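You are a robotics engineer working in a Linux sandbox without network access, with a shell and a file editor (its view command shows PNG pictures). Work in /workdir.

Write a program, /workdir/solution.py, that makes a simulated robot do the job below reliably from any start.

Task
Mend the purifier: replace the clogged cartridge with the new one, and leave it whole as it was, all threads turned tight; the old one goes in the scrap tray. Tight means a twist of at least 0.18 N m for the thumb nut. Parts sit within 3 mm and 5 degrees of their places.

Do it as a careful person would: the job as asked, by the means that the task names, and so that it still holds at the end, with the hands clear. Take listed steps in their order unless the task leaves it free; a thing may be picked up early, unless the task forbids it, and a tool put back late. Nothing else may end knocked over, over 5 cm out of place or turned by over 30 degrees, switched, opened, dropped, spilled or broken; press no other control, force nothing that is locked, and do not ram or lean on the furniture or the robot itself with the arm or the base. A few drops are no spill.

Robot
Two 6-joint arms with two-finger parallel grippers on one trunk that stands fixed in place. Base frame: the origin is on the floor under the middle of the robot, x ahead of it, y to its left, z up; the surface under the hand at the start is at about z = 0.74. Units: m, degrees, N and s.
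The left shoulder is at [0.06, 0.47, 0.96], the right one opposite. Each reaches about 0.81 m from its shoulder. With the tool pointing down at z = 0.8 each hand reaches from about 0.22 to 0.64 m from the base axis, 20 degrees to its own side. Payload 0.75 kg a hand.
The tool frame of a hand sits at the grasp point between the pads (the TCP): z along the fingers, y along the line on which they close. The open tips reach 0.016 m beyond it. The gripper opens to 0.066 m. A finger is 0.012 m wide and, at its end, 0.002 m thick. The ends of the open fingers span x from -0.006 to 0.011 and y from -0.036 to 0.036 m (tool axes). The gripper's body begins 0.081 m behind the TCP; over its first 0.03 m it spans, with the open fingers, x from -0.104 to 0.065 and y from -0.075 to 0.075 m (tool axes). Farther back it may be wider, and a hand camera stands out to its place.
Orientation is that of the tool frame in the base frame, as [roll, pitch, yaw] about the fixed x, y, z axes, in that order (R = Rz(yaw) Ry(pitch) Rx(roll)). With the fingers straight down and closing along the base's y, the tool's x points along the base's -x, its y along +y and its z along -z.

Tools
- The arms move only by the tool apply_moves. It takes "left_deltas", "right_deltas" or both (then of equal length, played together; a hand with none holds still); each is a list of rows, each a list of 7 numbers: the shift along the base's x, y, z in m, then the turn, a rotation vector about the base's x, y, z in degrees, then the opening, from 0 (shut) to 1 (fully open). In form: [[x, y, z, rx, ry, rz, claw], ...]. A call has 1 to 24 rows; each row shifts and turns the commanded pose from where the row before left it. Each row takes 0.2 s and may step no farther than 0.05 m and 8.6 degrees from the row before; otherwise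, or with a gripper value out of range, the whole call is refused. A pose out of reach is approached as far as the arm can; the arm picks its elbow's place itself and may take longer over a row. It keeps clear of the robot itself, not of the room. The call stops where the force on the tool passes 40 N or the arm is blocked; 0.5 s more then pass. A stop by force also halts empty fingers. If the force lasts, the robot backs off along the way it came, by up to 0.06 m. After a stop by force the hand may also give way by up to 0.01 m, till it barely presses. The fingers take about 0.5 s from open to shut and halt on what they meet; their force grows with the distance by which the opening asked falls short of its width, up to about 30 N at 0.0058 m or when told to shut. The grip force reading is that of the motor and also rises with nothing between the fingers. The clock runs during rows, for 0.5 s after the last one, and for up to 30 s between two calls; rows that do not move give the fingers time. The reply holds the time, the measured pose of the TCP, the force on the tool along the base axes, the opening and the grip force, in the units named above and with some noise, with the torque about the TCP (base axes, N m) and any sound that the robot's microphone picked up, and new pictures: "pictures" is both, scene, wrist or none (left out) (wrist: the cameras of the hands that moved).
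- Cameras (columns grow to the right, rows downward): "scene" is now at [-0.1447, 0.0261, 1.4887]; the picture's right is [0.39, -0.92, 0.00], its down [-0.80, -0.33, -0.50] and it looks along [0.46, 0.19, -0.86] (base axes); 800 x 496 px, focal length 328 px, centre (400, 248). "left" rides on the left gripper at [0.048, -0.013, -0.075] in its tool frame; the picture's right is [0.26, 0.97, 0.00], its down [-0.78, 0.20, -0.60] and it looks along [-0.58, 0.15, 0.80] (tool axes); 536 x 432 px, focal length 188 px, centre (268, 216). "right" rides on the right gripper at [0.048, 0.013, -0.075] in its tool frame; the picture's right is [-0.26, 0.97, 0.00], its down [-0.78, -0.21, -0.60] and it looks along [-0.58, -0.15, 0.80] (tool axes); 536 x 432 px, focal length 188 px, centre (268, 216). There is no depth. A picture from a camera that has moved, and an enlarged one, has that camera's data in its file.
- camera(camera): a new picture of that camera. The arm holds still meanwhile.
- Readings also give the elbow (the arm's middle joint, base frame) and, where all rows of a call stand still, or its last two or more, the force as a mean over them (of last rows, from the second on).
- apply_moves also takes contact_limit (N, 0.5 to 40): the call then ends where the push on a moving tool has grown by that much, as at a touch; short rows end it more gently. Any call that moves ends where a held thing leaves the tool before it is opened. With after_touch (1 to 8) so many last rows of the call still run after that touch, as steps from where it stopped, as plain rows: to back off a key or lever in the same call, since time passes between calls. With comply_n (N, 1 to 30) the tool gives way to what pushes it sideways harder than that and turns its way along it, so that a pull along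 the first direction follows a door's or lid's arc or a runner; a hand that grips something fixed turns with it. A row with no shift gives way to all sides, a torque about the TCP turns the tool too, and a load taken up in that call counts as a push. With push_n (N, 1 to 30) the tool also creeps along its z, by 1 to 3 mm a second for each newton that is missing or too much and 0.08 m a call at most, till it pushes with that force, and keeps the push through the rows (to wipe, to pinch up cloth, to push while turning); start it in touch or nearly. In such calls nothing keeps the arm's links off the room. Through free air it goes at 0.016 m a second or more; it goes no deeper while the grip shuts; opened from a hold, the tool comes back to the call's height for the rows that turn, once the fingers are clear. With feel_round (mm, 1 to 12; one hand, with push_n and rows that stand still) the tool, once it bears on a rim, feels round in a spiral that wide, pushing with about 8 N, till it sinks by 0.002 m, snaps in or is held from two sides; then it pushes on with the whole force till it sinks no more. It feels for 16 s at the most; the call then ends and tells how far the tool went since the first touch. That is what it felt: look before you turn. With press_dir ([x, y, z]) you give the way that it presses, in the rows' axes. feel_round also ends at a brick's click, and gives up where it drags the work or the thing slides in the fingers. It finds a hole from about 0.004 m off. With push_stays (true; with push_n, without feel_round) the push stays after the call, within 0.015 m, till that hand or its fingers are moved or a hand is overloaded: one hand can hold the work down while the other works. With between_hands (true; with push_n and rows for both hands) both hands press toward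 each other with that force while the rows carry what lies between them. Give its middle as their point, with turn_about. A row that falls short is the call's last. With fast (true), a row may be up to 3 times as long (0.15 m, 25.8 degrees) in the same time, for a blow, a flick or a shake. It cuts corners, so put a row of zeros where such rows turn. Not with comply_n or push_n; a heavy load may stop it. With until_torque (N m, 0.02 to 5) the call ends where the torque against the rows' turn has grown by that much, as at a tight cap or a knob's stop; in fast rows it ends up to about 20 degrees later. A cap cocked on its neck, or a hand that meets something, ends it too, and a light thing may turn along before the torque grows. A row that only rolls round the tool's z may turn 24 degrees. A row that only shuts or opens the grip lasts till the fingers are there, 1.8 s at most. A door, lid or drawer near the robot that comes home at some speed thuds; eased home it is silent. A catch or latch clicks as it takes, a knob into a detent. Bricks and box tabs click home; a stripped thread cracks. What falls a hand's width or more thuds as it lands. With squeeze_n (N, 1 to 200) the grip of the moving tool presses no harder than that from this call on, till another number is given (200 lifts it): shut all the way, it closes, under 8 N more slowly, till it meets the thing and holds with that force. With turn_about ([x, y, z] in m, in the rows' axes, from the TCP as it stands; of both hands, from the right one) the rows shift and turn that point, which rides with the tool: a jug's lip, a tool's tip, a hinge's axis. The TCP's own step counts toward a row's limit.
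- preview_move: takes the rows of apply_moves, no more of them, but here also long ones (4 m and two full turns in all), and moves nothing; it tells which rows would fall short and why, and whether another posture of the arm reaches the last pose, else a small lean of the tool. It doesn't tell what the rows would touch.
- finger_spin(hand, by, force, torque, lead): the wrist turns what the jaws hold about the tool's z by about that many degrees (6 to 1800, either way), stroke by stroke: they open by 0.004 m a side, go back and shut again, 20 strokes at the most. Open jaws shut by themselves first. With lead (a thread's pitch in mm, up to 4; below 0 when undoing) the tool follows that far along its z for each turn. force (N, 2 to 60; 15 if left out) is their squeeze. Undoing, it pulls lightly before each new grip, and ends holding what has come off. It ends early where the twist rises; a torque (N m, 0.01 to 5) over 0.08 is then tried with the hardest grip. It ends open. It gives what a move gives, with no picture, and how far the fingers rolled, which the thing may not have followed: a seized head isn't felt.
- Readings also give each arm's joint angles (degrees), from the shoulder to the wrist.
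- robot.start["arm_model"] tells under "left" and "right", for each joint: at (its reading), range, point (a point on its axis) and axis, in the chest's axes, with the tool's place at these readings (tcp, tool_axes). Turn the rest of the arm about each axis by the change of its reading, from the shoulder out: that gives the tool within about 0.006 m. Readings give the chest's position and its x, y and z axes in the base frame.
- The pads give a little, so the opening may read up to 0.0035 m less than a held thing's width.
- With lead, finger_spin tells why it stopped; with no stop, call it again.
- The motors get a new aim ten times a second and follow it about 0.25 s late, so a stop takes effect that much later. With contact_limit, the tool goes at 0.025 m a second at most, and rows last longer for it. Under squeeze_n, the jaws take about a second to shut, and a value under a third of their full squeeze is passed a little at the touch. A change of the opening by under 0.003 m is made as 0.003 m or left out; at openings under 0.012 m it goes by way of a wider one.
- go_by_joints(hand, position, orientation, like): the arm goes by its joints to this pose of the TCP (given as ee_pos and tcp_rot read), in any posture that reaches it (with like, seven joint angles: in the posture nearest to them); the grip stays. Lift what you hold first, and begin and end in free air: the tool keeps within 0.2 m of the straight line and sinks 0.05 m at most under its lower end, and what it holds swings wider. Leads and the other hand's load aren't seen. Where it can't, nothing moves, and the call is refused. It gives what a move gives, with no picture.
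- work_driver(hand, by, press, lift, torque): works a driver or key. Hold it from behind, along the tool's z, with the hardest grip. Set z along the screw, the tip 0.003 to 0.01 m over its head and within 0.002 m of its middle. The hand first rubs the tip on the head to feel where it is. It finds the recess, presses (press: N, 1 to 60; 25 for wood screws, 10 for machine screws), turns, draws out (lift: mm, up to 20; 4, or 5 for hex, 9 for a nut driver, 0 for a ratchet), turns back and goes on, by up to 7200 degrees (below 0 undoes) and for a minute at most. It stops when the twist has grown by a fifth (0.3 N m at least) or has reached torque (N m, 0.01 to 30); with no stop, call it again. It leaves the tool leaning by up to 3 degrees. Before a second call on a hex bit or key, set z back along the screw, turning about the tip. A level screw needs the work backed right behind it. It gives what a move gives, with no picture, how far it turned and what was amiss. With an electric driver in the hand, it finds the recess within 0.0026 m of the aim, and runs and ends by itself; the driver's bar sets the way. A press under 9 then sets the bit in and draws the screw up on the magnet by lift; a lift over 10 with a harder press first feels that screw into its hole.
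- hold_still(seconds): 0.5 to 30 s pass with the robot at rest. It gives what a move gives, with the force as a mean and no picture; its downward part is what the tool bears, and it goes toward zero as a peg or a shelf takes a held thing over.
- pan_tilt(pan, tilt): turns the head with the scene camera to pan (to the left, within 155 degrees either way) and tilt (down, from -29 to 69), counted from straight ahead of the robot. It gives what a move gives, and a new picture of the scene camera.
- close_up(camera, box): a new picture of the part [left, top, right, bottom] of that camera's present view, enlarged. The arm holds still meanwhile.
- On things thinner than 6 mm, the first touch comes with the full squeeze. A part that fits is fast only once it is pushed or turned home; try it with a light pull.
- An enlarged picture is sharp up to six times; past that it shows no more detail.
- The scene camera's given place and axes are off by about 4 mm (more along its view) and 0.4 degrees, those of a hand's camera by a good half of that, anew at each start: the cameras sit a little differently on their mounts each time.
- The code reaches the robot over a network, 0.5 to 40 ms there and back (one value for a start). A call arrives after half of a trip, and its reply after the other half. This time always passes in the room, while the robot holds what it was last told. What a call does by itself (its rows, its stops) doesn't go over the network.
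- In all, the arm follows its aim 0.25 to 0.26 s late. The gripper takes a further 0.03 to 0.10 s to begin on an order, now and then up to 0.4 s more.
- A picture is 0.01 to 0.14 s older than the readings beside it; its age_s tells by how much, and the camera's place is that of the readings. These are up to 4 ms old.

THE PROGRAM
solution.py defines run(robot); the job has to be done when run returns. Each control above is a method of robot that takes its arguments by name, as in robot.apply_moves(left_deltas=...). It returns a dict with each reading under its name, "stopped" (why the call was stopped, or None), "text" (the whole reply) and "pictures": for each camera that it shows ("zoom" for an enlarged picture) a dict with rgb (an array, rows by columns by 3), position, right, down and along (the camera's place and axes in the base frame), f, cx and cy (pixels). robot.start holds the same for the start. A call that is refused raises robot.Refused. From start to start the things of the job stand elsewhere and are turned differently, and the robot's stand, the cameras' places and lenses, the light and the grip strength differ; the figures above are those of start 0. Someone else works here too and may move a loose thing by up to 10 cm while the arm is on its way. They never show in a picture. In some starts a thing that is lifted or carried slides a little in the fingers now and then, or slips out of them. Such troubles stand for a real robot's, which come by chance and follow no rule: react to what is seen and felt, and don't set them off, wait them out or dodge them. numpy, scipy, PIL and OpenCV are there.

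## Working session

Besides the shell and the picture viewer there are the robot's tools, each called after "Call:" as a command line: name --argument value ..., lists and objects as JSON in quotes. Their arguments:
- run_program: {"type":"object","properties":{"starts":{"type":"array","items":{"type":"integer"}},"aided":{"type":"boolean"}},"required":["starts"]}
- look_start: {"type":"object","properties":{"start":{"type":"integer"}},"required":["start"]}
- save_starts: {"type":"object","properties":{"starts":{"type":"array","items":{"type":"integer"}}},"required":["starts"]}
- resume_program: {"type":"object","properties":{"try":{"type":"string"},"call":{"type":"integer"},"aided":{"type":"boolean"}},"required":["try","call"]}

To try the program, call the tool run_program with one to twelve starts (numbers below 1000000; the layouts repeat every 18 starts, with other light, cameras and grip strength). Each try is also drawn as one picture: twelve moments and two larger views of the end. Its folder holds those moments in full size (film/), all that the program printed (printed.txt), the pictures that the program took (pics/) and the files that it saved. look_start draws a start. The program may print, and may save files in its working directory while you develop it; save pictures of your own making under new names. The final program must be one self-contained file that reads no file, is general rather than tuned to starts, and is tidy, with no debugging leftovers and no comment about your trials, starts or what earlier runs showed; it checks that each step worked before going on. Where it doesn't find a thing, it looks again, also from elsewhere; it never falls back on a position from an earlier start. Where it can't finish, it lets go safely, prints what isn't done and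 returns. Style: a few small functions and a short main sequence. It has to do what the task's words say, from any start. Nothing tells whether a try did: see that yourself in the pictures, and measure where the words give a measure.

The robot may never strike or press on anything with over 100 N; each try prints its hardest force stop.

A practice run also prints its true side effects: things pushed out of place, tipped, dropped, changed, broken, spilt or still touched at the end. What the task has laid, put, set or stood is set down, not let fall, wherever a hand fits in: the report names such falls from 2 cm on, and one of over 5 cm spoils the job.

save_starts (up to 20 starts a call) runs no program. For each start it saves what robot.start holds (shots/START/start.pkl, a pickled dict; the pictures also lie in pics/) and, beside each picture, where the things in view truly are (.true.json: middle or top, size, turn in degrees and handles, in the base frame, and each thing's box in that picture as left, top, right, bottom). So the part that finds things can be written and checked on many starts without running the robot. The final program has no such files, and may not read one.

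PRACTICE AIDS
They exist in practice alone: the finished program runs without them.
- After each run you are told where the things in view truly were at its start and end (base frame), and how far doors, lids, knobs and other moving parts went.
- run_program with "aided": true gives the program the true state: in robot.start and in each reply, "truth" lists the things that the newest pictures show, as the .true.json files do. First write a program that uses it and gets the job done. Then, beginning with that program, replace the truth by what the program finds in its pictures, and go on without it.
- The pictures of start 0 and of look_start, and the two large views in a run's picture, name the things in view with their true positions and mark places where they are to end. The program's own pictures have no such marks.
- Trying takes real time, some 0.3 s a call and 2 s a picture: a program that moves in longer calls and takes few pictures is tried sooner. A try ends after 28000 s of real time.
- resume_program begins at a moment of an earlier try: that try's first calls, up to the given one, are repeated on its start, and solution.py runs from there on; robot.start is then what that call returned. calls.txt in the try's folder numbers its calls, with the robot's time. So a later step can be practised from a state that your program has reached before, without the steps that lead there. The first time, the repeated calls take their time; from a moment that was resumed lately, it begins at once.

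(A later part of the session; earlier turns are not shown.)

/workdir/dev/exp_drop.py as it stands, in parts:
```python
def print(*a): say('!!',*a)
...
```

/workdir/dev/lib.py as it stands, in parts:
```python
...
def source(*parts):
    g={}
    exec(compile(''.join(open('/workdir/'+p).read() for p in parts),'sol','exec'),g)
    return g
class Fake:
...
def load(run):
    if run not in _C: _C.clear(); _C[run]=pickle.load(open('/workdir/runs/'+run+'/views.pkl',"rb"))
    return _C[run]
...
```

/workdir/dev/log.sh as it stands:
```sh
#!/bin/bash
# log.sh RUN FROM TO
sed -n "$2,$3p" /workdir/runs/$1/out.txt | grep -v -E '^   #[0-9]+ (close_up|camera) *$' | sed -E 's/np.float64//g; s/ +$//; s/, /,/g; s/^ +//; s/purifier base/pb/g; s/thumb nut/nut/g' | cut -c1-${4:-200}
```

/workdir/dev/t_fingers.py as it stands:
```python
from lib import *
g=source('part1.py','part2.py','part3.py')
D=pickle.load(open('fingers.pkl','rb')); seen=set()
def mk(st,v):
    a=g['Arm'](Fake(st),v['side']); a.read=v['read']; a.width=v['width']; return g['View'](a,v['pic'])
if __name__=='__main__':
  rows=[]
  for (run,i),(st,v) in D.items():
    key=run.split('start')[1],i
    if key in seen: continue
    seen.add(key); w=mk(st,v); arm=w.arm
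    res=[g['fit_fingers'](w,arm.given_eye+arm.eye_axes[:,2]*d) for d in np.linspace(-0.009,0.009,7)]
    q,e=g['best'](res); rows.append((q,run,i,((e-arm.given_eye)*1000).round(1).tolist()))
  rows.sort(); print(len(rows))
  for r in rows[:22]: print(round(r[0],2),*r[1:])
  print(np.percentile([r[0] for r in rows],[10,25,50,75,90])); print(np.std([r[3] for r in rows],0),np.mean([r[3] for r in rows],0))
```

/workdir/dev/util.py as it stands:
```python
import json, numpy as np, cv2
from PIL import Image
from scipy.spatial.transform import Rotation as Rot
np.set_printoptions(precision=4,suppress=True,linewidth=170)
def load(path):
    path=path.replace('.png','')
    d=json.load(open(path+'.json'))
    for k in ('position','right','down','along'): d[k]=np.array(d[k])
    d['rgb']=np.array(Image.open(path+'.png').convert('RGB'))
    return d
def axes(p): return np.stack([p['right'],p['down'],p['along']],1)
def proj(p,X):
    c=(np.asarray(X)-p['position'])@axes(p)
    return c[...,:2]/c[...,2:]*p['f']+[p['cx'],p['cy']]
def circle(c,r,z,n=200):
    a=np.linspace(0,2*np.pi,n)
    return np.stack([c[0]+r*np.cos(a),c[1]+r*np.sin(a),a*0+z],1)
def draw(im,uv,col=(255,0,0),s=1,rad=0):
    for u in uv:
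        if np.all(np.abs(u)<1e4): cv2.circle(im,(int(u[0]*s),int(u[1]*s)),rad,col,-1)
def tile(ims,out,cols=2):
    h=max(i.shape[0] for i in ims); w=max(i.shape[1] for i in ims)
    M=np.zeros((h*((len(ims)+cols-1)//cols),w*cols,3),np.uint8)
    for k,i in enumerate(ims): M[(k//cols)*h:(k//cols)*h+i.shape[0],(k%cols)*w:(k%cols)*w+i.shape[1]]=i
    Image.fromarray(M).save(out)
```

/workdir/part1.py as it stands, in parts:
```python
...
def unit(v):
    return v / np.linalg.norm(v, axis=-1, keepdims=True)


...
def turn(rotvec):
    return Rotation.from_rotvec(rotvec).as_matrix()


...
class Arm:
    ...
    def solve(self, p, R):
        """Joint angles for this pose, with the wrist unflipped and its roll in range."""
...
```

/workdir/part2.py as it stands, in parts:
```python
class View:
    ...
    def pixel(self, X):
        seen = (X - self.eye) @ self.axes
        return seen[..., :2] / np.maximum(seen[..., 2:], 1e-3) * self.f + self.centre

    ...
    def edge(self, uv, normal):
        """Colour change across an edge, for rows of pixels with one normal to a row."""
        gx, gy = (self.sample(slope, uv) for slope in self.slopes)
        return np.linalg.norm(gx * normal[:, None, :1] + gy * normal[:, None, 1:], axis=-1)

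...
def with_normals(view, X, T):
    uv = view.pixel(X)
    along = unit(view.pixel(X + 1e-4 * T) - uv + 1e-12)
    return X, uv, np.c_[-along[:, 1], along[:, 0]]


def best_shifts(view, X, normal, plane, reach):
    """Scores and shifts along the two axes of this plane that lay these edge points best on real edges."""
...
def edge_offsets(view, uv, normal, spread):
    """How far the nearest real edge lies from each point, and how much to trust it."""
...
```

```bash
cd /workdir/dev && cat > t_fingers2.py <<'E'
from t_fingers import *
lines = [((8.7, 0, 16), (-9.6, 0, 0)), ((-0.9, 0, 16), (-7.8, 2.1, -22)), ((8.7, 2.6, 16), (4.5, 9.3, -22))]
share = np.linspace(0.08, 0.92, 14)[:, None]
def draw(w,eye):
    P = np.concatenate([((a + share * d) / 1000 + [0, w.width / 2, 0]) * [1, s, 1] for s in (1, -1) for a, d in lines])
    uv=w.pixel((P-eye)@w.tool.T+w.eye)
    im=(255*(w.rgb/255.)**0.6).astype(np.uint8)
    for u in uv: cv2.circle(im,(int((u[0]+.5)),int((u[1]+.5))),1,(255,0,0),-1)
    return im
if __name__=='__main__':
  ims=[]
  for run,i in [('025_start178',0),('019_start131',1),('022_start181',1),('014_start121',1),('022_start184',0),('025_start167',0),('012_start111',1),('020_start145',1),('025_start171',1)]:
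    w=mk(*D[run,i]); arm=w.arm
    res=[g['fit_fingers'](w,arm.given_eye+arm.eye_axes[:,2]*d) for d in np.linspace(-0.009,0.009,7)]
    q,e=g['best'](res if '167' not in run else res[2:]); ims.append(draw(w,e))
  from PIL import Image
  Image.fromarray(np.concatenate([np.concatenate(ims[k:k+3],1) for k in (0,3,6)],0)).save('o.png')
E
python t_fingers2.py
```

```text
(no output)
```

View /workdir/dev/o.png

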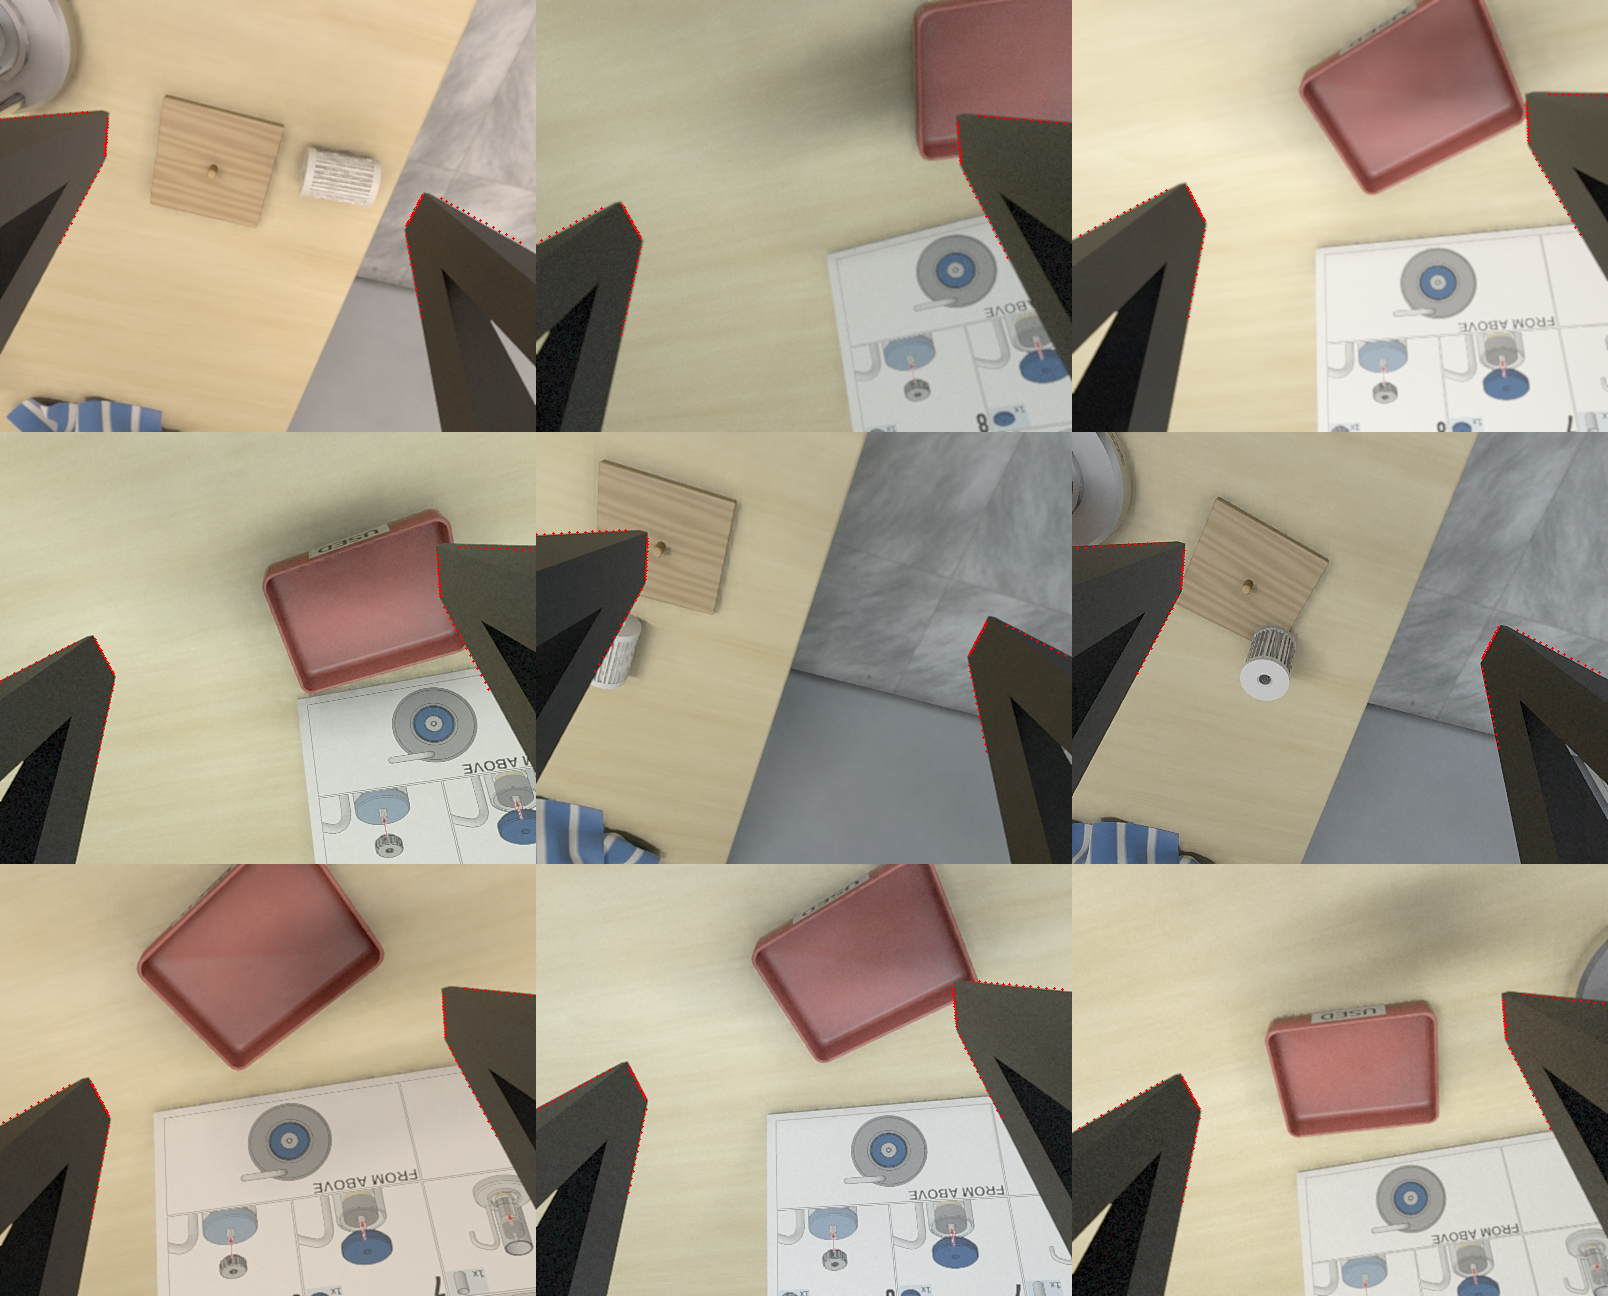

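```bash
cd /workdir/dev && cat > t_fingers3.py <<'E'
from t_fingers import *
import copy
globals().update({k:g[k] for k in 'unit with_normals edge_offsets best_shifts turn rotvec best'.split()})
def fit_fingers(view, eye, prior=0.005):
    lines = [((8.7, 0, 16), (-9.6, 0, 0)), ((-0.9, 0, 16), (-7.8, 2.1, -22)), ((8.7, 2.6, 16), (4.5, 9.3, -22))]
    share = np.linspace(0.08, 0.92, 14)[:, None]
    P = np.concatenate([((a + share * d) / 1000 + [0, view.width / 2, 0]) * [1, s, 1] for s in (1, -1) for a, d in lines])
    T = np.repeat([unit(np.multiply(d, [1, s, 1])) for s in (1, -1) for _, d in lines], len(share), 0)
    skew=np.zeros(3)
    for spread in (0, 8, 6, 4, 3, 2, 1.5, 1, 1):
        R=view.tool@turn(-skew)
        X, uv, normal = with_normals(view, (P - eye) @ R.T + view.eye, T @ R.T)
        if spread:
            offset, weight = edge_offsets(view, uv, normal, spread)
            weight = weight * view.edge((uv + offset[:, None] * normal)[:, None], normal)[:, 0].clip(0, 0.1) * 10
        else:
            way = best_shifts(view, X, normal, view.axes[:, :2], 0.009)[0][1]
            offset, weight = ((view.pixel(X + way) - uv) * normal).sum(1), np.ones(len(X))
        moves=list(R.T)+[np.cross(axis,X-view.eye) for axis in R.T]
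        J = np.stack([((view.pixel(X - 1e-5 * m) - uv) * normal).sum(1) / 1e-5 for m in moves], 1)
        stiff=np.r_[[1e5]*3,[(max(spread,1)*2/prior)**2 if spread else 1e12]*3]
        step=np.linalg.solve(J.T * weight @ J + np.diag(stiff), J.T * weight @ offset - stiff*np.r_[0,0,0,skew])
        eye,skew=eye+step[:3],skew+step[3:]
    return weight.mean(), eye, skew, np.sqrt((weight*offset**2).sum()/weight.sum())
if __name__=='__main__':
  for prior in (0.005,0.02):
    rows=[]; seen=set()
    for (run,i),(st,v) in D.items():
      key=run.split('start')[1],i
      if key in seen: continue
      seen.add(key); w=mk(st,v); arm=w.arm
      res=[fit_fingers(w,arm.given_eye+arm.eye_axes[:,2]*d,prior) for d in np.linspace(-0.009,0.009,7)]
      q,e,sk,rms=g['best'](res); other=max([r[0] for r in res if np.linalg.norm(r[1]-e)>0.0015]+[0])
      rows.append((q,run,i,((e-arm.given_eye)*1000).round(1).tolist(),np.degrees(sk@arm.eye_axes).round(2).tolist(),round(rms,2),round(other,2)))
    rows.sort(); print(len(rows))
    for r in rows[:10]+[r for r in rows if '167' in r[1] or '178' in r[1]]: print(round(r[0],2),*r[1:])
    print(np.percentile([r[0] for r in rows],[10,25,50,75,90])); print(np.std([r[3] for r in rows],0),np.mean([r[3] for r in rows],0),np.std([r[4] for r in rows],0),np.mean([r[5] for r in rows]),sorted(r[6] for r in rows)[-8:])
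    for i in (0,1): print(np.mean([r[3] for r in rows if r[2]==i],0),np.mean([r[4] for r in rows if r[2]==i],0))
E
python t_fingers3.py
```

```text
150
0.87 012_start113 0 [-2.3, -1.0, 3.0] [0.07, 0.03, -0.15] 0.23 0.58
0.87 012_start109 1 [-2.5, -0.2, 4.7] [-0.0, -0.05, 0.21] 0.16 0.52
0.87 012_start109 0 [-3.3, 0.3, 2.7] [-0.02, -0.01, 0.01] 0.17 0.53
0.87 012_start112 1 [-3.0, -1.1, 2.0] [-0.02, -0.04, -0.01] 0.18 0.42
0.88 012_start117 0 [-2.1, -0.3, 3.2] [0.03, -0.01, 0.1] 0.17 0.53
0.88 012_start115 0 [-1.6, 0.8, 1.9] [0.03, -0.04, 0.05] 0.18 0.54
0.88 012_start110 1 [2.7, 0.8, 1.1] [0.03, -0.01, 0.1] 0.29 0.43
0.89 012_start114 1 [-0.0, 1.7, 3.9] [0.01, 0.05, -0.13] 0.17 0.55
0.89 012_start115 1 [0.9, -1.7, 2.0] [0.01, 0.02, -0.04] 0.19 0.68
0.89 019_start131 1 [-0.2, 2.1, 6.2] [0.04, -0.05, 0.31] 0.3 0.51
0.97 025_start167 1 [3.1, 1.5, 0.2] [0.02, -0.02, 0.14] 0.21 0.45
0.97 025_start178 0 [2.0, 1.3, -1.1] [0.05, 0.07, -0.38] 0.22 0.65
0.97 025_start178 1 [1.5, 0.6, 0.1] [0.01, -0.01, 0.05] 0.22 0.61
0.98 025_start167 0 [0.2, 0.0, -1.1] [0.05, 0.07, -0.37] 0.19 0.73
[0.9037 0.9238 0.9495 0.964  0.975 ]
[2.2206 1.6195 2.4031] [ 0.5487 -0.0393  0.5767] [0.0311 0.0335 0.1421] 0.19519999999999998 [np.float64(0.71), np.float64(0.71), np.float64(0.72), np.float64(0.72), np.float64(0.73), np.float64(0.74), np.float64(0.77), np.float64(0.79)]
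[ 0.5373 -0.0027  0.0893] [ 0.0161  0.0039 -0.0275]
[ 0.56  -0.076  1.064] [ 0.0119 -0.0169  0.0664]
150
0.83 012_start109 0 [-3.3, 0.4, 2.7] [-0.04, -0.06, 0.0] 0.31 0.71
0.87 012_start109 1 [-2.3, -0.0, 4.9] [-0.14, -0.13, 0.25] 0.13 0.51
0.87 012_start113 0 [-2.7, -1.0, 2.8] [0.34, 0.09, -0.12] 0.2 0.66
0.87 012_start112 1 [-3.0, -0.8, 2.1] [-0.11, -0.17, -0.02] 0.18 0.51
0.88 012_start117 0 [-2.4, -0.3, 3.1] [0.21, 0.01, 0.14] 0.16 0.58
0.88 012_start115 0 [-1.8, 1.1, 1.8] [0.2, -0.18, 0.06] 0.15 0.55
0.89 012_start110 1 [2.5, 0.8, 1.0] [0.15, -0.02, 0.1] 0.28 0.52
0.89 012_start115 1 [0.9, -1.8, 1.9] [0.08, 0.07, -0.04] 0.19 0.69
0.89 012_start114 1 [-0.2, 1.4, 3.7] [0.14, 0.16, -0.15] 0.14 0.59
0.9 012_start111 1 [2.4, 0.5, 2.7] [0.1, 0.02, 0.3] 0.19 0.6
0.97 025_start178 1 [1.5, 0.6, 0.1] [-0.0, -0.02, 0.06] 0.22 0.59
0.97 025_start167 1 [3.1, 1.5, 0.2] [0.03, -0.02, 0.15] 0.21 0.55
0.98 025_start178 0 [1.9, 1.1, -1.1] [0.08, 0.19, -0.4] 0.19 0.66
0.99 025_start167 0 [0.1, -0.1, -1.1] [0.04, 0.12, -0.4] 0.15 0.74
[0.9054 0.926  0.9524 0.9662 0.9777]
[2.1983 1.5587 2.4061] [ 0.4973 -0.012   0.5547] [0.1269 0.133  0.1544] 0.18206666666666668 [np.float64(0.73), np.float64(0.73), np.float64(0.73), np.float64(0.73), np.float64(0.74), np.float64(0.74), np.float64(0.77), np.float64(0.79)]
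[0.468  0.008  0.0507] [ 0.0641  0.0077 -0.0239]
[ 0.5267 -0.032   1.0587] [ 0.0263 -0.0459  0.0669]
```

```bash
cd /workdir && grep -h '^!! Mishap' runs/019*/out.txt runs/020*/out.txt runs/021*/out.txt runs/025*/out.txt | sort | uniq -c | sort -rn; dev/log.sh 025_start171 620 705 190; grep -n -E '^< (lower|see_held)|^!!' runs/025_start171/out.txt | sed -n '30,200p' | awk -F: '$1>700' | cut -c1-110 | sed 's/, /,/g' | head -90
```

```text
      6 !! Mishap: the thumb nut is nowhere to be seen
      6 !! Mishap: the left arm does not get to its place
      6 !! Mishap: the fingers missed the centring ring
      4 !! Mishap: the centring ring slipped out of the fingers
      4 !! Mishap: the carbon block is not where it was
      3 !! Mishap: the fingers missed the thumb nut
      3 !! Mishap: the fingers bear on something before they have the thumb nut
      2 !! Mishap: the thumb nut slipped out of the fingers
      2 !! Mishap: the thumb nut does not take the thread as it is held
      2 !! Mishap: the new cartridge is not where it was
      2 !! Mishap: the centring ring does not go down the rod
      2 !! Mishap: no hand fits in where the centring ring lies
      1 !! Mishap: the thumb nut does not show on the rod
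      1 !! Mishap: the new cartridge slipped out of the fingers
      1 !! Mishap: the carbon block slipped out of the fingers
> pick  right centring ring
#437 t=561.9 r p=[436.7,-123.9,183.8] F=[1.5,0.9,-1.7] Mz=-0.01 j4=66.7 j7=-59.6 w=0.0497 {'squeeze_n': 200}
#438 t=562.7 r p=[437.3,-123.5,183.9] F=[2.3,2.5,1.0] Mz=0.0 j4=66.7 j7=-59.6 w=0.0497 {'position': [0.4352944453033344,-0.12285617317511816,0.9327190401750038],'like': [42.8,33.8,0.0,66.7,0
#439 t=567.4 r p=[316.2,-516.8,188.0] F=[3.5,0.6,0.2] Mz=0.02 j4=130.9 j7=-0.2 w=0.0497
#440 t=569.0 r p=[312.3,-515.9,142.1] F=[0.9,-0.4,2.3] Mz=-0.02 j4=135.7 j7=0.7 w=0.0497
fit@441 q=0.89 moved=[-0.8,-0.5,1.6] at=[309.9,-515.9,24.6] axis=[-0.1,-0.2,1000.0]
#442 t=570.6 r p=[312.7,-516.1,75.8] F=[0.4,-0.3,1.5] Mz=0.01 j4=140.2 j7=0.6 w=0.0497
fit@443 q=0.85 moved=[0.4,0.5,-1.4] at=[310.3,-515.4,23.2] axis=[0.1,-0.6,1000.0]
#444 t=572.0 r p=[313.3,-516.1,57.8] F=[0.2,-0.1,2.0] Mz=0.05 j4=140.8 j7=0.6 w=0.0497
#445 t=573.1 r p=[313.4,-516.1,45.1] F=[0.8,0.1,1.9] Mz=0.05 j4=141.1 j7=0.6 w=0.0497
#446 t=574.1 r p=[312.8,-516.0,40.8] F=[-0.5,0.1,1.7] Mz=0.03 j4=141.2 j7=0.6 w=0.0497
> take  right centring ring
#447 t=575.0 r p=[312.9,-515.7,40.6] F=[1.2,-0.9,0.5] Mz=-0.02 j4=141.2 j7=0.8 w=0.0329 {'squeeze_n': 200}
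< take ([2.6,0.0,17.4],[2.2,-1.6,-1000.0])
#448 t=576.9 r p=[313.8,-515.5,71.8] F=[-0.6,0.0,-2.8] Mz=0.03 j4=140.5 j7=0.2 w=0.0329
> thread  centring ring
> over_rod
#449 t=578.9 r p=[313.2,-514.9,183.4] F=[0.1,0.3,-2.1] Mz=0.0 j4=131.9 j7=0.1 w=0.0329
#450 t=579.6 r p=[313.2,-515.1,184.1] F=[0.6,0.0,-1.7] Mz=-0.02 j4=131.9 j7=0.1 w=0.0329 {'position': [0.31301197945755577,-0.5138220575361344,0.9278562589668496],'like': [-10.3,-13.1,0.0,13
#451 t=584.4 r p=[438.5,-123.9,185.3] F=[-4.8,-4.7,-1.2] Mz=-0.01 j4=66.1 j7=-59.3 w=0.0329
> see_held right
fit@452 q=0.81 moved=[2.1,1.9,-0.8] at=[441.2,-124.5,167.1] axis=[1.6,-1.8,1000.0]
< see_held ([1.7,-0.2,18.1],[1.2,-2.6,-1000.0])
fit@453 q=0.75 moved=[-0.2,0.1,0.0] at=[438.9,-126.3,2.2] axis=[-0.7,-0.6,1000.0]
#454 t=585.7 r p=[438.4,-124.8,178.8] F=[3.8,5.0,0.5] Mz=-0.01 j4=67.4 j7=-59.6 w=0.0329
fit@455 q=0.76 moved=[0.0,0.1,-0.0] at=[438.8,-126.4,2.2] axis=[-0.8,-0.5,1000.0]
#456 t=586.7 r p=[438.8,-124.3,177.5] F=[3.9,3.4,0.7] Mz=-0.01 j4=67.7 j7=-59.6 w=0.0329
fit@457 q=0.76 moved=[-0.0,0.1,-0.2] at=[438.6,-126.3,2.0] axis=[-0.7,-0.5,1000.0]
#458 t=588.0 r p=[437.0,-125.7,164.5] F=[0.9,1.1,1.9] Mz=0.0 j4=69.3 j7=-59.1 w=0.0329
< over_rod ([-0.9,-1.0,144.4],[('pb',[0.426,-0.132,0.811],-139.0,0),('new cartridge',[0.433,-0.127,0.8],138.0,180),('nut',[0.376,-0.548,0.747],57.0,0)])
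#459 t=588.9 r p=[437.6,-125.4,162.0] F=[-2.5,-2.6,0.6] Mz=0.03 j4=69.3 j7=-59.1 w=0.0329
#460 t=589.8 r p=[437.6,-125.3,162.0] F=[-3.5,-1.5,-0.7] Mz=0.0 j4=69.2 j7=-59.1 w=0.0329
#461 t=590.8 r p=[437.6,-125.2,162.0] F=[-2.3,-2.8,0.3] Mz=0.0 j4=69.2 j7=-59.1 w=0.0329
> lower right
#462 t=591.7 r p=[437.9,-124.9,161.8] F=[-4.5,-4.4,10.1] Mz=-0.06 j4=69.3 j7=-59.2 w=0.0329
< lower (51.7,[438.5,-126.3,91.9],[1.7,-0.2,18.1])
#463 t=592.6 r p=[438.3,-124.4,166.4] F=[-0.3,-0.4,-2.4] Mz=-0.01 j4=68.4 j7=-59.2 w=0.0329
> see_held right
fit@464 q=0.83 moved=[2.3,1.1,-0.3] at=[441.2,-125.0,148.0] axis=[-0.7,2.4,1000.0]
< see_held ([1.7,-0.2,18.1],[0.9,-2.5,-1000.0])
fit@465 q=0.76 moved=[0.4,-0.0,-0.0] at=[438.9,-126.4,1.9] axis=[-0.4,-0.6,1000.0]
#466 t=593.9 r p=[437.1,-124.3,167.1] F=[4.6,4.4,-0.6] Mz=0.0 j4=68.5 j7=-59.3 w=0.0329
#467 t=594.9 r p=[436.8,-124.6,167.3] F=[0.1,1.1,-1.6] Mz=-0.01 j4=68.5 j7=-59.3 w=0.0329
#468 t=595.8 r p=[436.9,-124.5,167.6] F=[-0.9,-0.8,-1.8] Mz=0.0 j4=68.5 j7=-59.3 w=0.0329
> lower right
#469 t=596.7 r p=[437.1,-124.5,167.8] F=[1.2,0.6,-0.1] Mz=0.01 j4=68.5 j7=-59.3 w=0.0329
#470 t=597.6 r p=[438.3,-123.5,162.7] F=[2.1,0.5,5.2] Mz=0.0 j4=69.2 j7=-59.3 w=0.0329
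#471 t=598.6 r p=[438.3,-123.5,162.6] F=[1.8,1.3,6.7] Mz=0.02 j4=69.2 j7=-59.3 w=0.0329
< lower (52.6,[438.3,-126.0,91.9],[1.7,-0.2,18.1])
#472 t=599.5 r p=[439.1,-122.6,168.4] F=[-0.5,-0.4,-3.2] Mz=-0.04 j4=68.1 j7=-59.3 w=0.0329
> see_held right
fit@473 q=0.83 moved=[2.1,0.9,-0.3] at=[441.9,-123.3,150.1] axis=[-6.7,-2.0,1000.0]
< see_held ([1.7,-0.2,18.1],[1.3,-1.8,-1000.0])
fit@474 q=0.75 moved=[0.1,0.1,0.2] at=[438.9,-126.4,2.1] axis=[-0.8,-0.6,1000.0]
#475 t=600.6 r p=[436.8,-125.2,168.7] F=[3.3,3.5,-1.7] Mz=0.0 j4=68.1 j7=-59.2 w=0.0329
#476 t=601.5 r p=[438.4,-125.5,169.4] F=[2.9,2.4,-0.5] Mz=-0.01 j4=68.0 j7=-59.2 w=0.0329
> lower right
#477 t=602.5 r p=[437.9,-126.7,165.9] F=[5.3,4.9,-0.9] Mz=0.02 j4=68.7 j7=-59.2 w=0.0329
#478 t=603.4 r p=[438.4,-126.3,165.1] F=[4.4,4.6,-0.8] Mz=0.01 j4=68.9 j7=-59.2 w=0.0329
#479 t=604.3 r p=[438.2,-125.9,162.3] F=[-1.5,-1.0,0.9] Mz=0.05 j4=69.4 j7=-59.3 w=0.0329
#480 t=605.3 r p=[438.0,-125.9,162.1] F=[-0.5,-2.4,4.7] Mz=0.01 j4=69.4 j7=-59.3 w=0.0329
#481 t=606.2 r p=[438.0,-125.8,161.9] F=[-0.5,0.6,7.4] Mz=0.03 j4=69.5 j7=-59.3 w=0.0329
< lower (51.7,[438.9,-127.4,92.1],[1.7,-0.2,18.1])
#482 t=607.1 r p=[437.4,-126.5,163.8] F=[-0.3,0.3,-3.1] Mz=-0.03 j4=69.0 j7=-59.3 w=0.0329
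> see_held right
fit@483 q=0.82 moved=[1.9,1.2,-0.2] at=[439.7,-127.0,145.5] axis=[5.0,5.7,1000.0]
< see_held ([1.7,-0.2,18.1],[0.6,-2.2,-1000.0])
fit@484 q=0.77 moved=[-0.1,0.4,-0.2] at=[438.7,-126.0,1.9] axis=[-1.0,-0.5,1000.0]
#485 t=608.2 r p=[437.4,-126.0,164.9] F=[0.1,-0.1,-2.1] Mz=0.05 j4=68.9 j7=-59.5 w=0.0329
#486 t=609.1 r p=[438.6,-124.0,166.3] F=[0.3,-0.9,-1.6] Mz=0.04 j4=68.7 j7=-59.4 w=0.0329
> lower right
#487 t=610.1 r p=[439.7,-122.0,164.7] F=[-4.4,-4.6,-1.3] Mz=0.01 j4=68.5 j7=-59.3 w=0.0329
#488 t=611.0 r p=[440.1,-122.3,163.0] F=[0.9,0.6,1.4] Mz=0.01 j4=68.6 j7=-59.3 w=0.0329
#489 t=612.0 r p=[440.0,-122.0,162.8] F=[0.2,-0.6,9.8] Mz=0.0 j4=68.6 j7=-59.3 w=0.0329
768:< lower (50.8,[438.0,-128.1,92.0],[1.7,-0.2,18.1])
773:< see_held ([1.7,-0.2,18.1],[-2.2,-2.5,-1000.0])
784:< lower (52.9,[440.5,-125.6,91.9],[1.7,-0.2,18.1])
789:< see_held ([1.8,-0.2,18.0],[-2.3,-2.0,-1000.0])
801:< lower (52.8,[436.9,-125.6,92.0],[1.8,-0.2,18.0])
806:< see_held ([1.7,-0.2,18.1],[-3.2,-2.4,-1000.0])
816:< lower (52.5,[440.0,-128.4,92.1],[1.7,-0.2,18.1])
821:< see_held ([1.7,-0.2,18.1],[-3.1,-2.3,-1000.0])
832:< lower (52.7,[439.3,-124.0,92.0],[1.7,-0.2,18.1])
837:< see_held ([1.7,-0.2,18.1],[-3.2,-2.5,-1000.0])
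848:< lower (50.7,[436.9,-127.5,92.2],[1.7,-0.2,18.1])
853:< see_held ([1.7,-0.2,18.1],[-3.0,-4.3,-1000.0])
864:< lower (52.1,[441.3,-126.4,92.7],[1.7,-0.2,18.1])
869:< see_held ([1.7,-0.2,18.1],[-4.3,-4.3,-1000.0])
879:< lower (52.5,[437.2,-124.4,92.1],[1.7,-0.2,18.1])
884:< see_held ([1.7,-0.2,18.1],[-4.1,-3.7,-1000.0])
894:< lower (52.6,[438.5,-129.0,92.0],[1.7,-0.2,18.1])
899:< see_held ([1.7,-0.2,18.1],[-4.6,-4.3,-1000.0])
902:!! Mishap: the centring ring does not go down the rod
913:< see_held ([1.8,-0.2,18.0],[-5.9,-3.2,-1000.0])
930:< lower (51.1,[439.0,-126.5,91.9],[1.8,-0.2,18.0])
935:< see_held ([1.7,-0.2,18.1],[-5.0,-2.8,-1000.0])
945:< lower (51.8,[438.4,-125.7,92.0],[1.7,-0.2,18.1])
950:< see_held ([1.7,-0.2,18.1],[-4.9,-3.4,-1000.0])
960:< lower (51.1,[438.7,-127.3,91.8],[1.7,-0.2,18.1])
965:< see_held ([1.7,-0.2,18.1],[-5.7,-3.9,-1000.0])
976:< lower (52.7,[439.5,-125.2,91.8],[1.7,-0.2,18.1])
981:< see_held ([1.8,-0.2,18.0],[-6.3,-3.6,-1000.0])
992:< lower (52.3,[437.6,-126.5,92.1],[1.8,-0.2,18.0])
997:< see_held ([1.7,-0.2,18.1],[-7.2,-4.6,-1000.0])
1007:< lower (52.5,[440.3,-127.1,92.1],[1.7,-0.2,18.1])
1012:< see_held ([1.7,-0.2,18.1],[-6.8,-5.0,-1000.0])
1024:< lower (52.9,[438.2,-125.0,91.8],[1.7,-0.2,18.1])
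1029:< see_held ([1.7,-0.2,18.1],[-8.1,-5.5,-1000.0])
1041:< lower (51.7,[438.0,-128.0,92.5],[1.7,-0.2,18.1])
1046:< see_held ([1.7,-0.2,18.1],[-8.0,-5.8,-1000.0])
1056:< lower (52.4,[440.6,-125.8,92.1],[1.7,-0.2,18.1])
1061:< see_held ([1.7,-0.2,18.1],[-7.7,-5.4,-1000.0])
1073:< lower (50.8,[436.8,-125.9,92.0],[1.7,-0.2,18.1])
1078:< see_held ([1.7,-0.2,18.1],[-8.1,-4.4,-1000.0])
1088:< lower (52.6,[439.7,-128.4,92.1],[1.7,-0.2,18.1])
1093:< see_held ([1.8,-0.2,18.0],[-8.5,-4.7,-1000.0])
1103:< lower (52.6,[439.5,-124.0,91.9],[1.8,-0.2,18.0])
1108:< see_held ([1.8,-0.2,18.0],[-9.5,-4.0,-999.9])
1120:< lower (51.0,[436.8,-127.8,92.2],[1.8,-0.2,18.0])
1125:< see_held ([1.8,-0.2,18.1],[-9.7,-3.8,-999.9])
1138:< lower (52.7,[441.2,-126.7,92.0],[1.8,-0.2,18.1])
1143:< see_held ([1.8,-0.2,18.0],[-9.8,-4.4,-999.9])
1154:< lower (52.7,[437.4,-123.9,91.9],[1.8,-0.2,18.0])
1159:< see_held ([1.8,-0.2,18.0],[-9.6,-4.0,-999.9])
1170:< lower (52.7,[438.6,-129.1,92.0],[1.8,-0.2,18.0])
1175:< see_held ([1.8,-0.2,18.1],[-9.2,-3.5,-1000.0])
1178:!! Mishap: the centring ring does not go down the rod
1200:< see_held ([1.7,-0.2,18.1],[-9.4,-4.2,-999.9])
1216:< lower (51.7,[438.7,-126.6,92.0],[1.7,-0.2,18.1])
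1221:< see_held ([1.7,-0.2,18.1],[-9.5,-4.5,-999.9])
1228:< lower (52.6,[438.5,-125.9,92.1],[1.7,-0.2,18.1])
1233:< see_held ([1.7,-0.2,18.1],[-10.6,-4.2,-999.9])
1251:< lower (37.3,[439.1,-127.4,92.1],[1.7,-0.2,18.1])
1256:< see_held ([1.8,-0.2,18.0],[-10.8,-3.4,-999.9])
1264:< lower (37.8,[439.3,-125.1,91.9],[1.8,-0.2,18.0])
1269:< see_held ([1.8,-0.2,18.0],[-11.3,-3.5,-999.9])
1290:< lower (0.8,[437.5,-126.2,91.8],[1.8,-0.2,18.0])
1309:!! Mishap: the carbon block is not where it was
1363:< see_held ([1.9,-0.3,21.0],[7.4,1.9,-1000.0])
1398:< lower (-0.3,[438.8,-126.3,100.1],[1.9,-0.3,21.0])
1431:< see_held ([3.4,-0.4,93.3],[-1.0,2.6,-1000.0])
1455:< lower (8.4,[438.9,-126.2,24.1],[3.4,-0.4,93.3])
1462:< see_held ([3.4,-0.4,93.3],[-1.0,2.6,-1000.0])
1469:< lower (7.4,[438.1,-125.6,24.2],[3.4,-0.4,93.3])
1474:< see_held ([5.5,2.5,89.7],[-18.1,-2.8,-999.8])
1481:< lower (12.1,[438.9,-127.1,24.0],[5.5,2.5,89.7])
1488:< see_held ([5.5,2.5,89.7],[-18.1,-2.8,-999.8])
1495:< lower (17.2,[439.9,-125.1,23.9],[5.5,2.5,89.7])
1502:< see_held ([5.5,2.5,89.7],[-18.1,-2.8,-999.8])
1512:< lower (12.0,[437.4,-126.4,24.0],[5.5,2.5,89.7])
1519:< see_held ([5.5,2.5,89.7],[-18.1,-2.8,-999.8])
1528:< lower (12.1,[440.4,-126.9,23.8],[5.5,2.5,89.7])
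1533:< see_held ([8.1,4.3,90.1],[-38.8,-15.7,-999.1])
1539:< lower (16.7,[438.5,-124.6,24.0],[8.1,4.3,90.1])
1546:< see_held ([8.1,4.3,90.1],[-38.8,-15.7,-999.1])
1558:< lower (11.4,[438.0,-127.6,23.8],[8.1,4.3,90.1])
1563:< see_held ([9.6,4.0,89.1],[-74.4,-31.1,-996.7])
1570:< lower (11.7,[440.9,-125.3,23.7],[9.6,4.0,89.1])
1575:< see_held ([8.2,-0.9,87.2],[-69.2,10.0,-997.6])
1584:< lower (13.1,[437.1,-125.0,24.0],[8.2,-0.9,87.2])
1589:< see_held ([7.4,-0.7,92.7],[-47.9,6.5,-998.8])
1596:< lower (9.2,[439.8,-127.7,23.6],[7.4,-0.7,92.7])
1601:< see_held ([10.5,1.9,93.2],[-66.0,6.0,-997.8])
1608:< lower (8.3,[439.8,-123.7,23.7],[10.5,1.9,93.2])
```

```bash
cd /workdir/dev && cat > t_creep.py <<'E'
from lib import *
g=source('part1.py','part2.py','part3.py')
run=sys.argv[1]; a,b=int(sys.argv[2]),int(sys.argv[3])
V,start,tape,F=load(run); VV={v['n']:v for v in V}; side=VV[min(n for n in VV if n>=a)]['side']
arm=g['Arm'](Fake(start),side)
print(arm.given_eye, start[side+'_ee_pos'], start['pictures'][side]['position'])
for n in range(a,b):
    name,kw,r=tape[n]
    s=''
    if n in VV:
        pic=VV[n]['pic']; R=g['camera_axes'](pic)@arm.eye_axes.T; s=f"pic {((pic['position']-R@arm.given_eye)*1000).round(1)} age {pic.get('age_s')}"
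    print(n,name,r.get('clock'),r.get(side+'_ee_pos'),r.get(side+'_tcp_rot'),r.get(side+'_joint angles'),s)
E
python t_creep.py 025_start171 449 490
```

```text
[ 0.0474  0.014  -0.0761] [0.3412, -0.301, 1.0836] [ 0.2947 -0.2866  1.1602]
449 apply_moves 578.9 [0.3096, -0.5132, 0.9213] [179.4, 0.1, 169.2] [-10.3, -13.1, 0.0, 131.9, 0.6, 61.1, 0.1] 
450 go_by_joints 579.6 [0.3096, -0.5134, 0.922] [179.4, 0.3, 169.2] [-10.3, -13.2, 0.0, 131.9, 0.6, 61.1, 0.1] 
451 apply_moves 584.4 [0.4351, -0.1247, 0.923] [179.2, -0.2, -78.3] [42.6, 34.0, 0.0, 66.1, 0.2, 80.7, -59.3] 
452 close_up None None None None pic [ 437.2 -123.7  922.9] age 0.038
453 close_up None None None None pic [ 437.2 -123.7  922.9] age 0.042
454 apply_moves 585.7 [0.4349, -0.1257, 0.9165] [179.4, -0.3, -77.9] [42.6, 34.0, 0.0, 67.4, 0.0, 79.3, -59.6] 
455 close_up None None None None pic [ 436.8 -124.7  916.5] age 0.04
456 apply_moves 586.7 [0.4353, -0.1252, 0.9152] [179.7, -0.1, -77.9] [42.6, 34.0, 0.0, 67.7, 0.0, 78.7, -59.6] 
457 close_up None None None None pic [ 437.2 -124.   915. ] age 0.016
458 apply_moves 588.0 [0.4335, -0.1266, 0.9022] [179.3, -0.4, -78.3] [42.6, 34.5, 0.0, 69.3, 0.0, 77.1, -59.1] 
459 apply_moves 588.9 [0.4341, -0.1263, 0.8997] [179.2, -0.4, -78.3] [42.6, 34.8, 0.0, 69.3, 0.0, 76.8, -59.1] 
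460 apply_moves 589.8 [0.4341, -0.1262, 0.8997] [179.3, -0.4, -78.3] [42.6, 34.8, 0.0, 69.2, 0.0, 76.8, -59.1] 
461 apply_moves 590.8 [0.4341, -0.1261, 0.8997] [179.3, -0.4, -78.3] [42.6, 34.8, 0.0, 69.2, 0.0, 76.8, -59.1] 
462 apply_moves 591.7 [0.4344, -0.1258, 0.8995] [179.4, -0.4, -78.2] [42.6, 34.8, 0.0, 69.3, -0.1, 76.6, -59.2] 
463 apply_moves 592.6 [0.4348, -0.1253, 0.9041] [179.3, -0.5, -78.2] [42.6, 34.8, 0.0, 68.4, -0.1, 77.6, -59.2] 
464 close_up None None None None pic [ 437.1 -124.2  903.8] age 0.016
465 close_up None None None None pic [ 437.1 -124.2  903.8] age 0.02
466 apply_moves 593.9 [0.4336, -0.1252, 0.9048] [179.2, -0.6, -78.0] [42.7, 34.7, 0.0, 68.5, -0.1, 77.8, -59.3] 
467 apply_moves 594.9 [0.4333, -0.1255, 0.905] [179.1, -0.6, -78.0] [42.7, 34.6, 0.0, 68.5, -0.1, 77.9, -59.3] 
468 apply_moves 595.8 [0.4334, -0.1254, 0.9053] [179.1, -0.6, -78.0] [42.7, 34.6, 0.0, 68.5, -0.1, 77.9, -59.3] 
469 apply_moves 596.7 [0.4336, -0.1254, 0.9055] [179.2, -0.6, -78.0] [42.7, 34.6, 0.0, 68.5, -0.1, 77.9, -59.3] 
470 apply_moves 597.6 [0.4348, -0.1244, 0.9004] [179.7, -0.3, -78.0] [42.7, 34.8, 0.0, 69.2, -0.1, 76.5, -59.3] 
471 apply_moves 598.6 [0.4348, -0.1244, 0.9003] [179.7, -0.3, -78.0] [42.7, 34.8, 0.0, 69.2, -0.1, 76.5, -59.3] 
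472 apply_moves 599.5 [0.4356, -0.1235, 0.9061] [179.7, -0.3, -78.0] [42.7, 34.8, 0.0, 68.1, -0.1, 77.6, -59.3] 
473 close_up None None None None pic [ 437.7 -122.6  905.9] age 0.039
474 close_up None None None None pic [ 437.7 -122.6  905.9] age 0.042
475 apply_moves 600.6 [0.4333, -0.1261, 0.9064] [178.9, -0.8, -78.1] [42.7, 34.8, 0.0, 68.1, -0.1, 78.6, -59.2] 
476 apply_moves 601.5 [0.4349, -0.1264, 0.9071] [179.0, -0.5, -78.4] [42.5, 34.7, 0.0, 68.0, 0.0, 78.5, -59.2] 
477 apply_moves 602.5 [0.4344, -0.1276, 0.9036] [179.0, -0.7, -78.3] [42.5, 34.7, 0.0, 68.7, -0.2, 77.8, -59.2] 
478 apply_moves 603.4 [0.4349, -0.1272, 0.9028] [179.3, -0.6, -78.3] [42.5, 34.7, 0.0, 68.9, -0.2, 77.4, -59.2] 
479 apply_moves 604.3 [0.4347, -0.1268, 0.9] [179.5, -0.4, -78.2] [42.5, 34.7, 0.0, 69.4, -0.1, 76.6, -59.3] 
480 apply_moves 605.3 [0.4345, -0.1268, 0.8998] [179.4, -0.4, -78.2] [42.5, 34.7, 0.0, 69.4, 0.0, 76.6, -59.3] 
481 apply_moves 606.2 [0.4345, -0.1267, 0.8996] [179.4, -0.3, -78.2] [42.5, 34.7, 0.0, 69.5, 0.0, 76.5, -59.3] 
482 apply_moves 607.1 [0.4339, -0.1274, 0.9015] [178.9, -0.6, -78.2] [42.5, 34.7, 0.0, 69.0, 0.0, 77.5, -59.3] 
483 close_up None None None None pic [ 435.7 -126.2  901.3] age 0.041
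484 close_up None None None None pic [ 435.7 -126.2  901.3] age 0.034
485 apply_moves 608.2 [0.4339, -0.1269, 0.9026] [179.1, -0.5, -78.1] [42.5, 34.7, 0.0, 68.9, 0.0, 77.5, -59.5] 
486 apply_moves 609.1 [0.4351, -0.1249, 0.904] [179.5, -0.2, -78.0] [42.6, 34.7, 0.0, 68.7, 0.1, 77.2, -59.4] 
487 apply_moves 610.1 [0.4362, -0.1229, 0.9024] [179.8, -0.1, -78.1] [42.7, 35.0, 0.0, 68.5, 0.0, 76.8, -59.3] 
488 apply_moves 611.0 [0.4366, -0.1232, 0.9007] [179.8, -0.2, -78.1] [42.7, 35.1, 0.0, 68.6, -0.1, 76.6, -59.3] 
489 apply_moves 612.0 [0.4365, -0.1229, 0.9005] [179.8, -0.1, -78.0] [42.7, 35.1, 0.0, 68.6, 0.0, 76.5, -59.3] 
```

```bash
cd /workdir/dev && cat > t_creep2.py <<'E'
from lib import *
from scipy.spatial.transform import Rotation
g=source('part1.py','part2.py','part3.py')
for run in sys.argv[1:]:
    V,start,tape,F=load(run); VV={v['n']:v for v in V}
    for side in ('left','right'):
        arm=g['Arm'](Fake(start),side); last=start; rows=[]; kinds=[]
        for n,(name,kw,r) in enumerate(tape):
            if side+'_ee_pos' in r: last=r
            if n in VV and VV[n]['side']==side:
                pic=VV[n]['pic']; R=Rotation.from_euler('xyz',last[side+'_tcp_rot'],degrees=True).as_matrix()
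                rows.append(np.r_[(pic['position']-last[side+'_ee_pos'])@R-arm.given_eye, g['rotvec'](R.T@g['camera_axes'](pic)@arm.eye_axes.T)]); kinds.append(name)
        rows=np.array(rows)*[1000,1000,1000,57.3,57.3,57.3]; k=np.array(kinds)=='camera'
        print(run,side,(arm.given_eye*1000).round(1),'zoom',np.median(rows[~k],0).round(2),'whole',np.median(rows[k],0).round(2)[:3] if k.any() else '','mad',np.median(abs(rows-np.median(rows,0)),0).round(2)[:3])
E
python t_creep2.py $(cd ../runs; ls -d 025*)
```

```text
025_start148 left [ 46.9 -12.2 -74.9] zoom [ 0.66  0.36 -0.1   0.04 -0.04 -0.03] whole [-0.26  0.17 -0.12] mad [0.26 0.48 0.12]
025_start148 right [ 46.9  13.1 -76. ] zoom [ 0.19 -0.08  0.44 -0.01 -0.04  0.05] whole [-0.01 -0.12  0.2 ] mad [0.27 0.25 0.22]
025_start150 left [ 46.1 -12.5 -75.2] zoom [ 0.39 -0.01  0.07  0.   -0.03  0.  ] whole [ 0.18 -0.02  0.05] mad [0.15 0.02 0.08]
025_start150 right [ 46.7  12.8 -75.7] zoom [-0.09  0.14  0.02 -0.02 -0.03 -0.03] whole [-0.16 -0.29 -0.13] mad [0.3  0.22 0.15]
025_start152 left [ 49.1 -12.6 -75.1] zoom [-0.56 -0.86  0.07  0.04  0.05  0.01] whole [-0.24 -0.86  0.12] mad [0.36 0.54 0.09]
025_start152 right [ 48.8  12.5 -75.8] zoom [-0.26 -0.82  0.78  0.12  0.06  0.06] whole [-0.14  0.48 -0.01] mad [0.15 0.85 0.43]
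025_start162 left [ 46.3 -12.3 -75.2] zoom [ 0.42  0.39  0.22 -0.03 -0.    0.  ] whole [0.06 0.37 0.22] mad [0.27 0.3  0.1 ]
025_start162 right [ 46.6  13.  -75.8] zoom [ 0.1  -0.48  0.12 -0.01  0.06 -0.03] whole [ 0.21 -0.25  0.01] mad [0.24 0.53 0.08]
025_start163 left [ 46.4 -12.8 -74.9] zoom [ 0.51  0.75 -0.19  0.01  0.02  0.04] whole [-0.   -0.01 -0.25] mad [0.54 0.78 0.11]
025_start163 right [ 46.5  12.9 -75.8] zoom [ 1.14 -0.25 -0.14 -0.04  0.04  0.02] whole [-0.03 -0.36 -0.14] mad [0.65 0.86 0.3 ]
025_start164 left [ 47.6 -13.9 -75. ] zoom [ 0.04  0.11 -0.15  0.03 -0.07  0.01] whole [ 0.08  0.11 -0.15] mad [0.05 0.11 0.03]
025_start164 right [ 47.4  11.5 -75.7] zoom [ 0.2   0.23 -0.04  0.01 -0.03  0.02] whole [ 0.26  0.04 -0.08] mad [0.3  0.2  0.12]
025_start165 left [ 46.7 -13.  -75.2] zoom [ 0.14  0.01  0.26 -0.02 -0.03  0.02] whole [0.14 0.03 0.26] mad [0.18 0.3  0.12]
025_start165 right [ 47.1  12.1 -75.8] zoom [ 0.35 -0.1   0.14  0.02  0.07  0.  ] whole [ 0.02 -0.12  0.09] mad [0.37 0.26 0.15]
025_start167 left [ 46.9 -13.2 -75. ] zoom [-0.07  0.23 -0.08 -0.02 -0.07 -0.05] whole [ 0.04 -0.2  -0.09] mad [0.26 0.49 0.11]
025_start167 right [ 47.3  11.8 -75.7] zoom [ 0.69  0.17  0.11 -0.07  0.07  0.01] whole [-0.04  0.1   0.11] mad [0.35 0.11 0.1 ]
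025_start171 left [ 47.  -11.5 -75.1] zoom [-0.01  0.05 -0.08  0.03 -0.03 -0.04] whole [-0.04  0.05 -0.1 ] mad [0.06 0.01 0.03]
025_start171 right [ 47.4  14.  -76.1] zoom [-0.53 -2.09  0.21  0.1  -0.01  0.05] whole [-0.42 -0.22  0.35] mad [0.19 0.2  0.11]
025_start175 left [ 47.2 -11.8 -74.8] zoom [ 0.05 -0.01 -0.24 -0.01 -0.   -0.05] whole [-0.    0.32 -0.17] mad [0.22 0.25 0.11]
025_start175 right [ 47.3  13.4 -75.5] zoom [-0.26 -0.48 -0.04  0.02 -0.02  0.04] whole [-0.08 -0.11 -0.1 ] mad [0.38 0.27 0.1 ]
025_start177 left [ 47.4 -14.1 -75.1] zoom [-0.57  0.71  0.    0.01 -0.05  0.02] whole [0.22 0.1  0.04] mad [0.62 0.5  0.1 ]
025_start177 right [ 47.4  11.5 -75.8] zoom [ 1.25  0.91 -0.33  0.14 -0.01  0.05] whole [-0.09 -0.07 -0.08] mad [0.43 0.32 0.16]
025_start178 left [ 48.4 -13.2 -75.1] zoom [-0.12  0.19  0.07 -0.04 -0.01 -0.01] whole [ 0.05 -0.14  0.1 ] mad [0.33 0.37 0.11]
025_start178 right [ 48.4  12.1 -75.6] zoom [-0.13  0.29  0.08 -0.1  -0.03  0.03] whole [-0.07  0.51 -0.08] mad [0.14 0.41 0.08]
```

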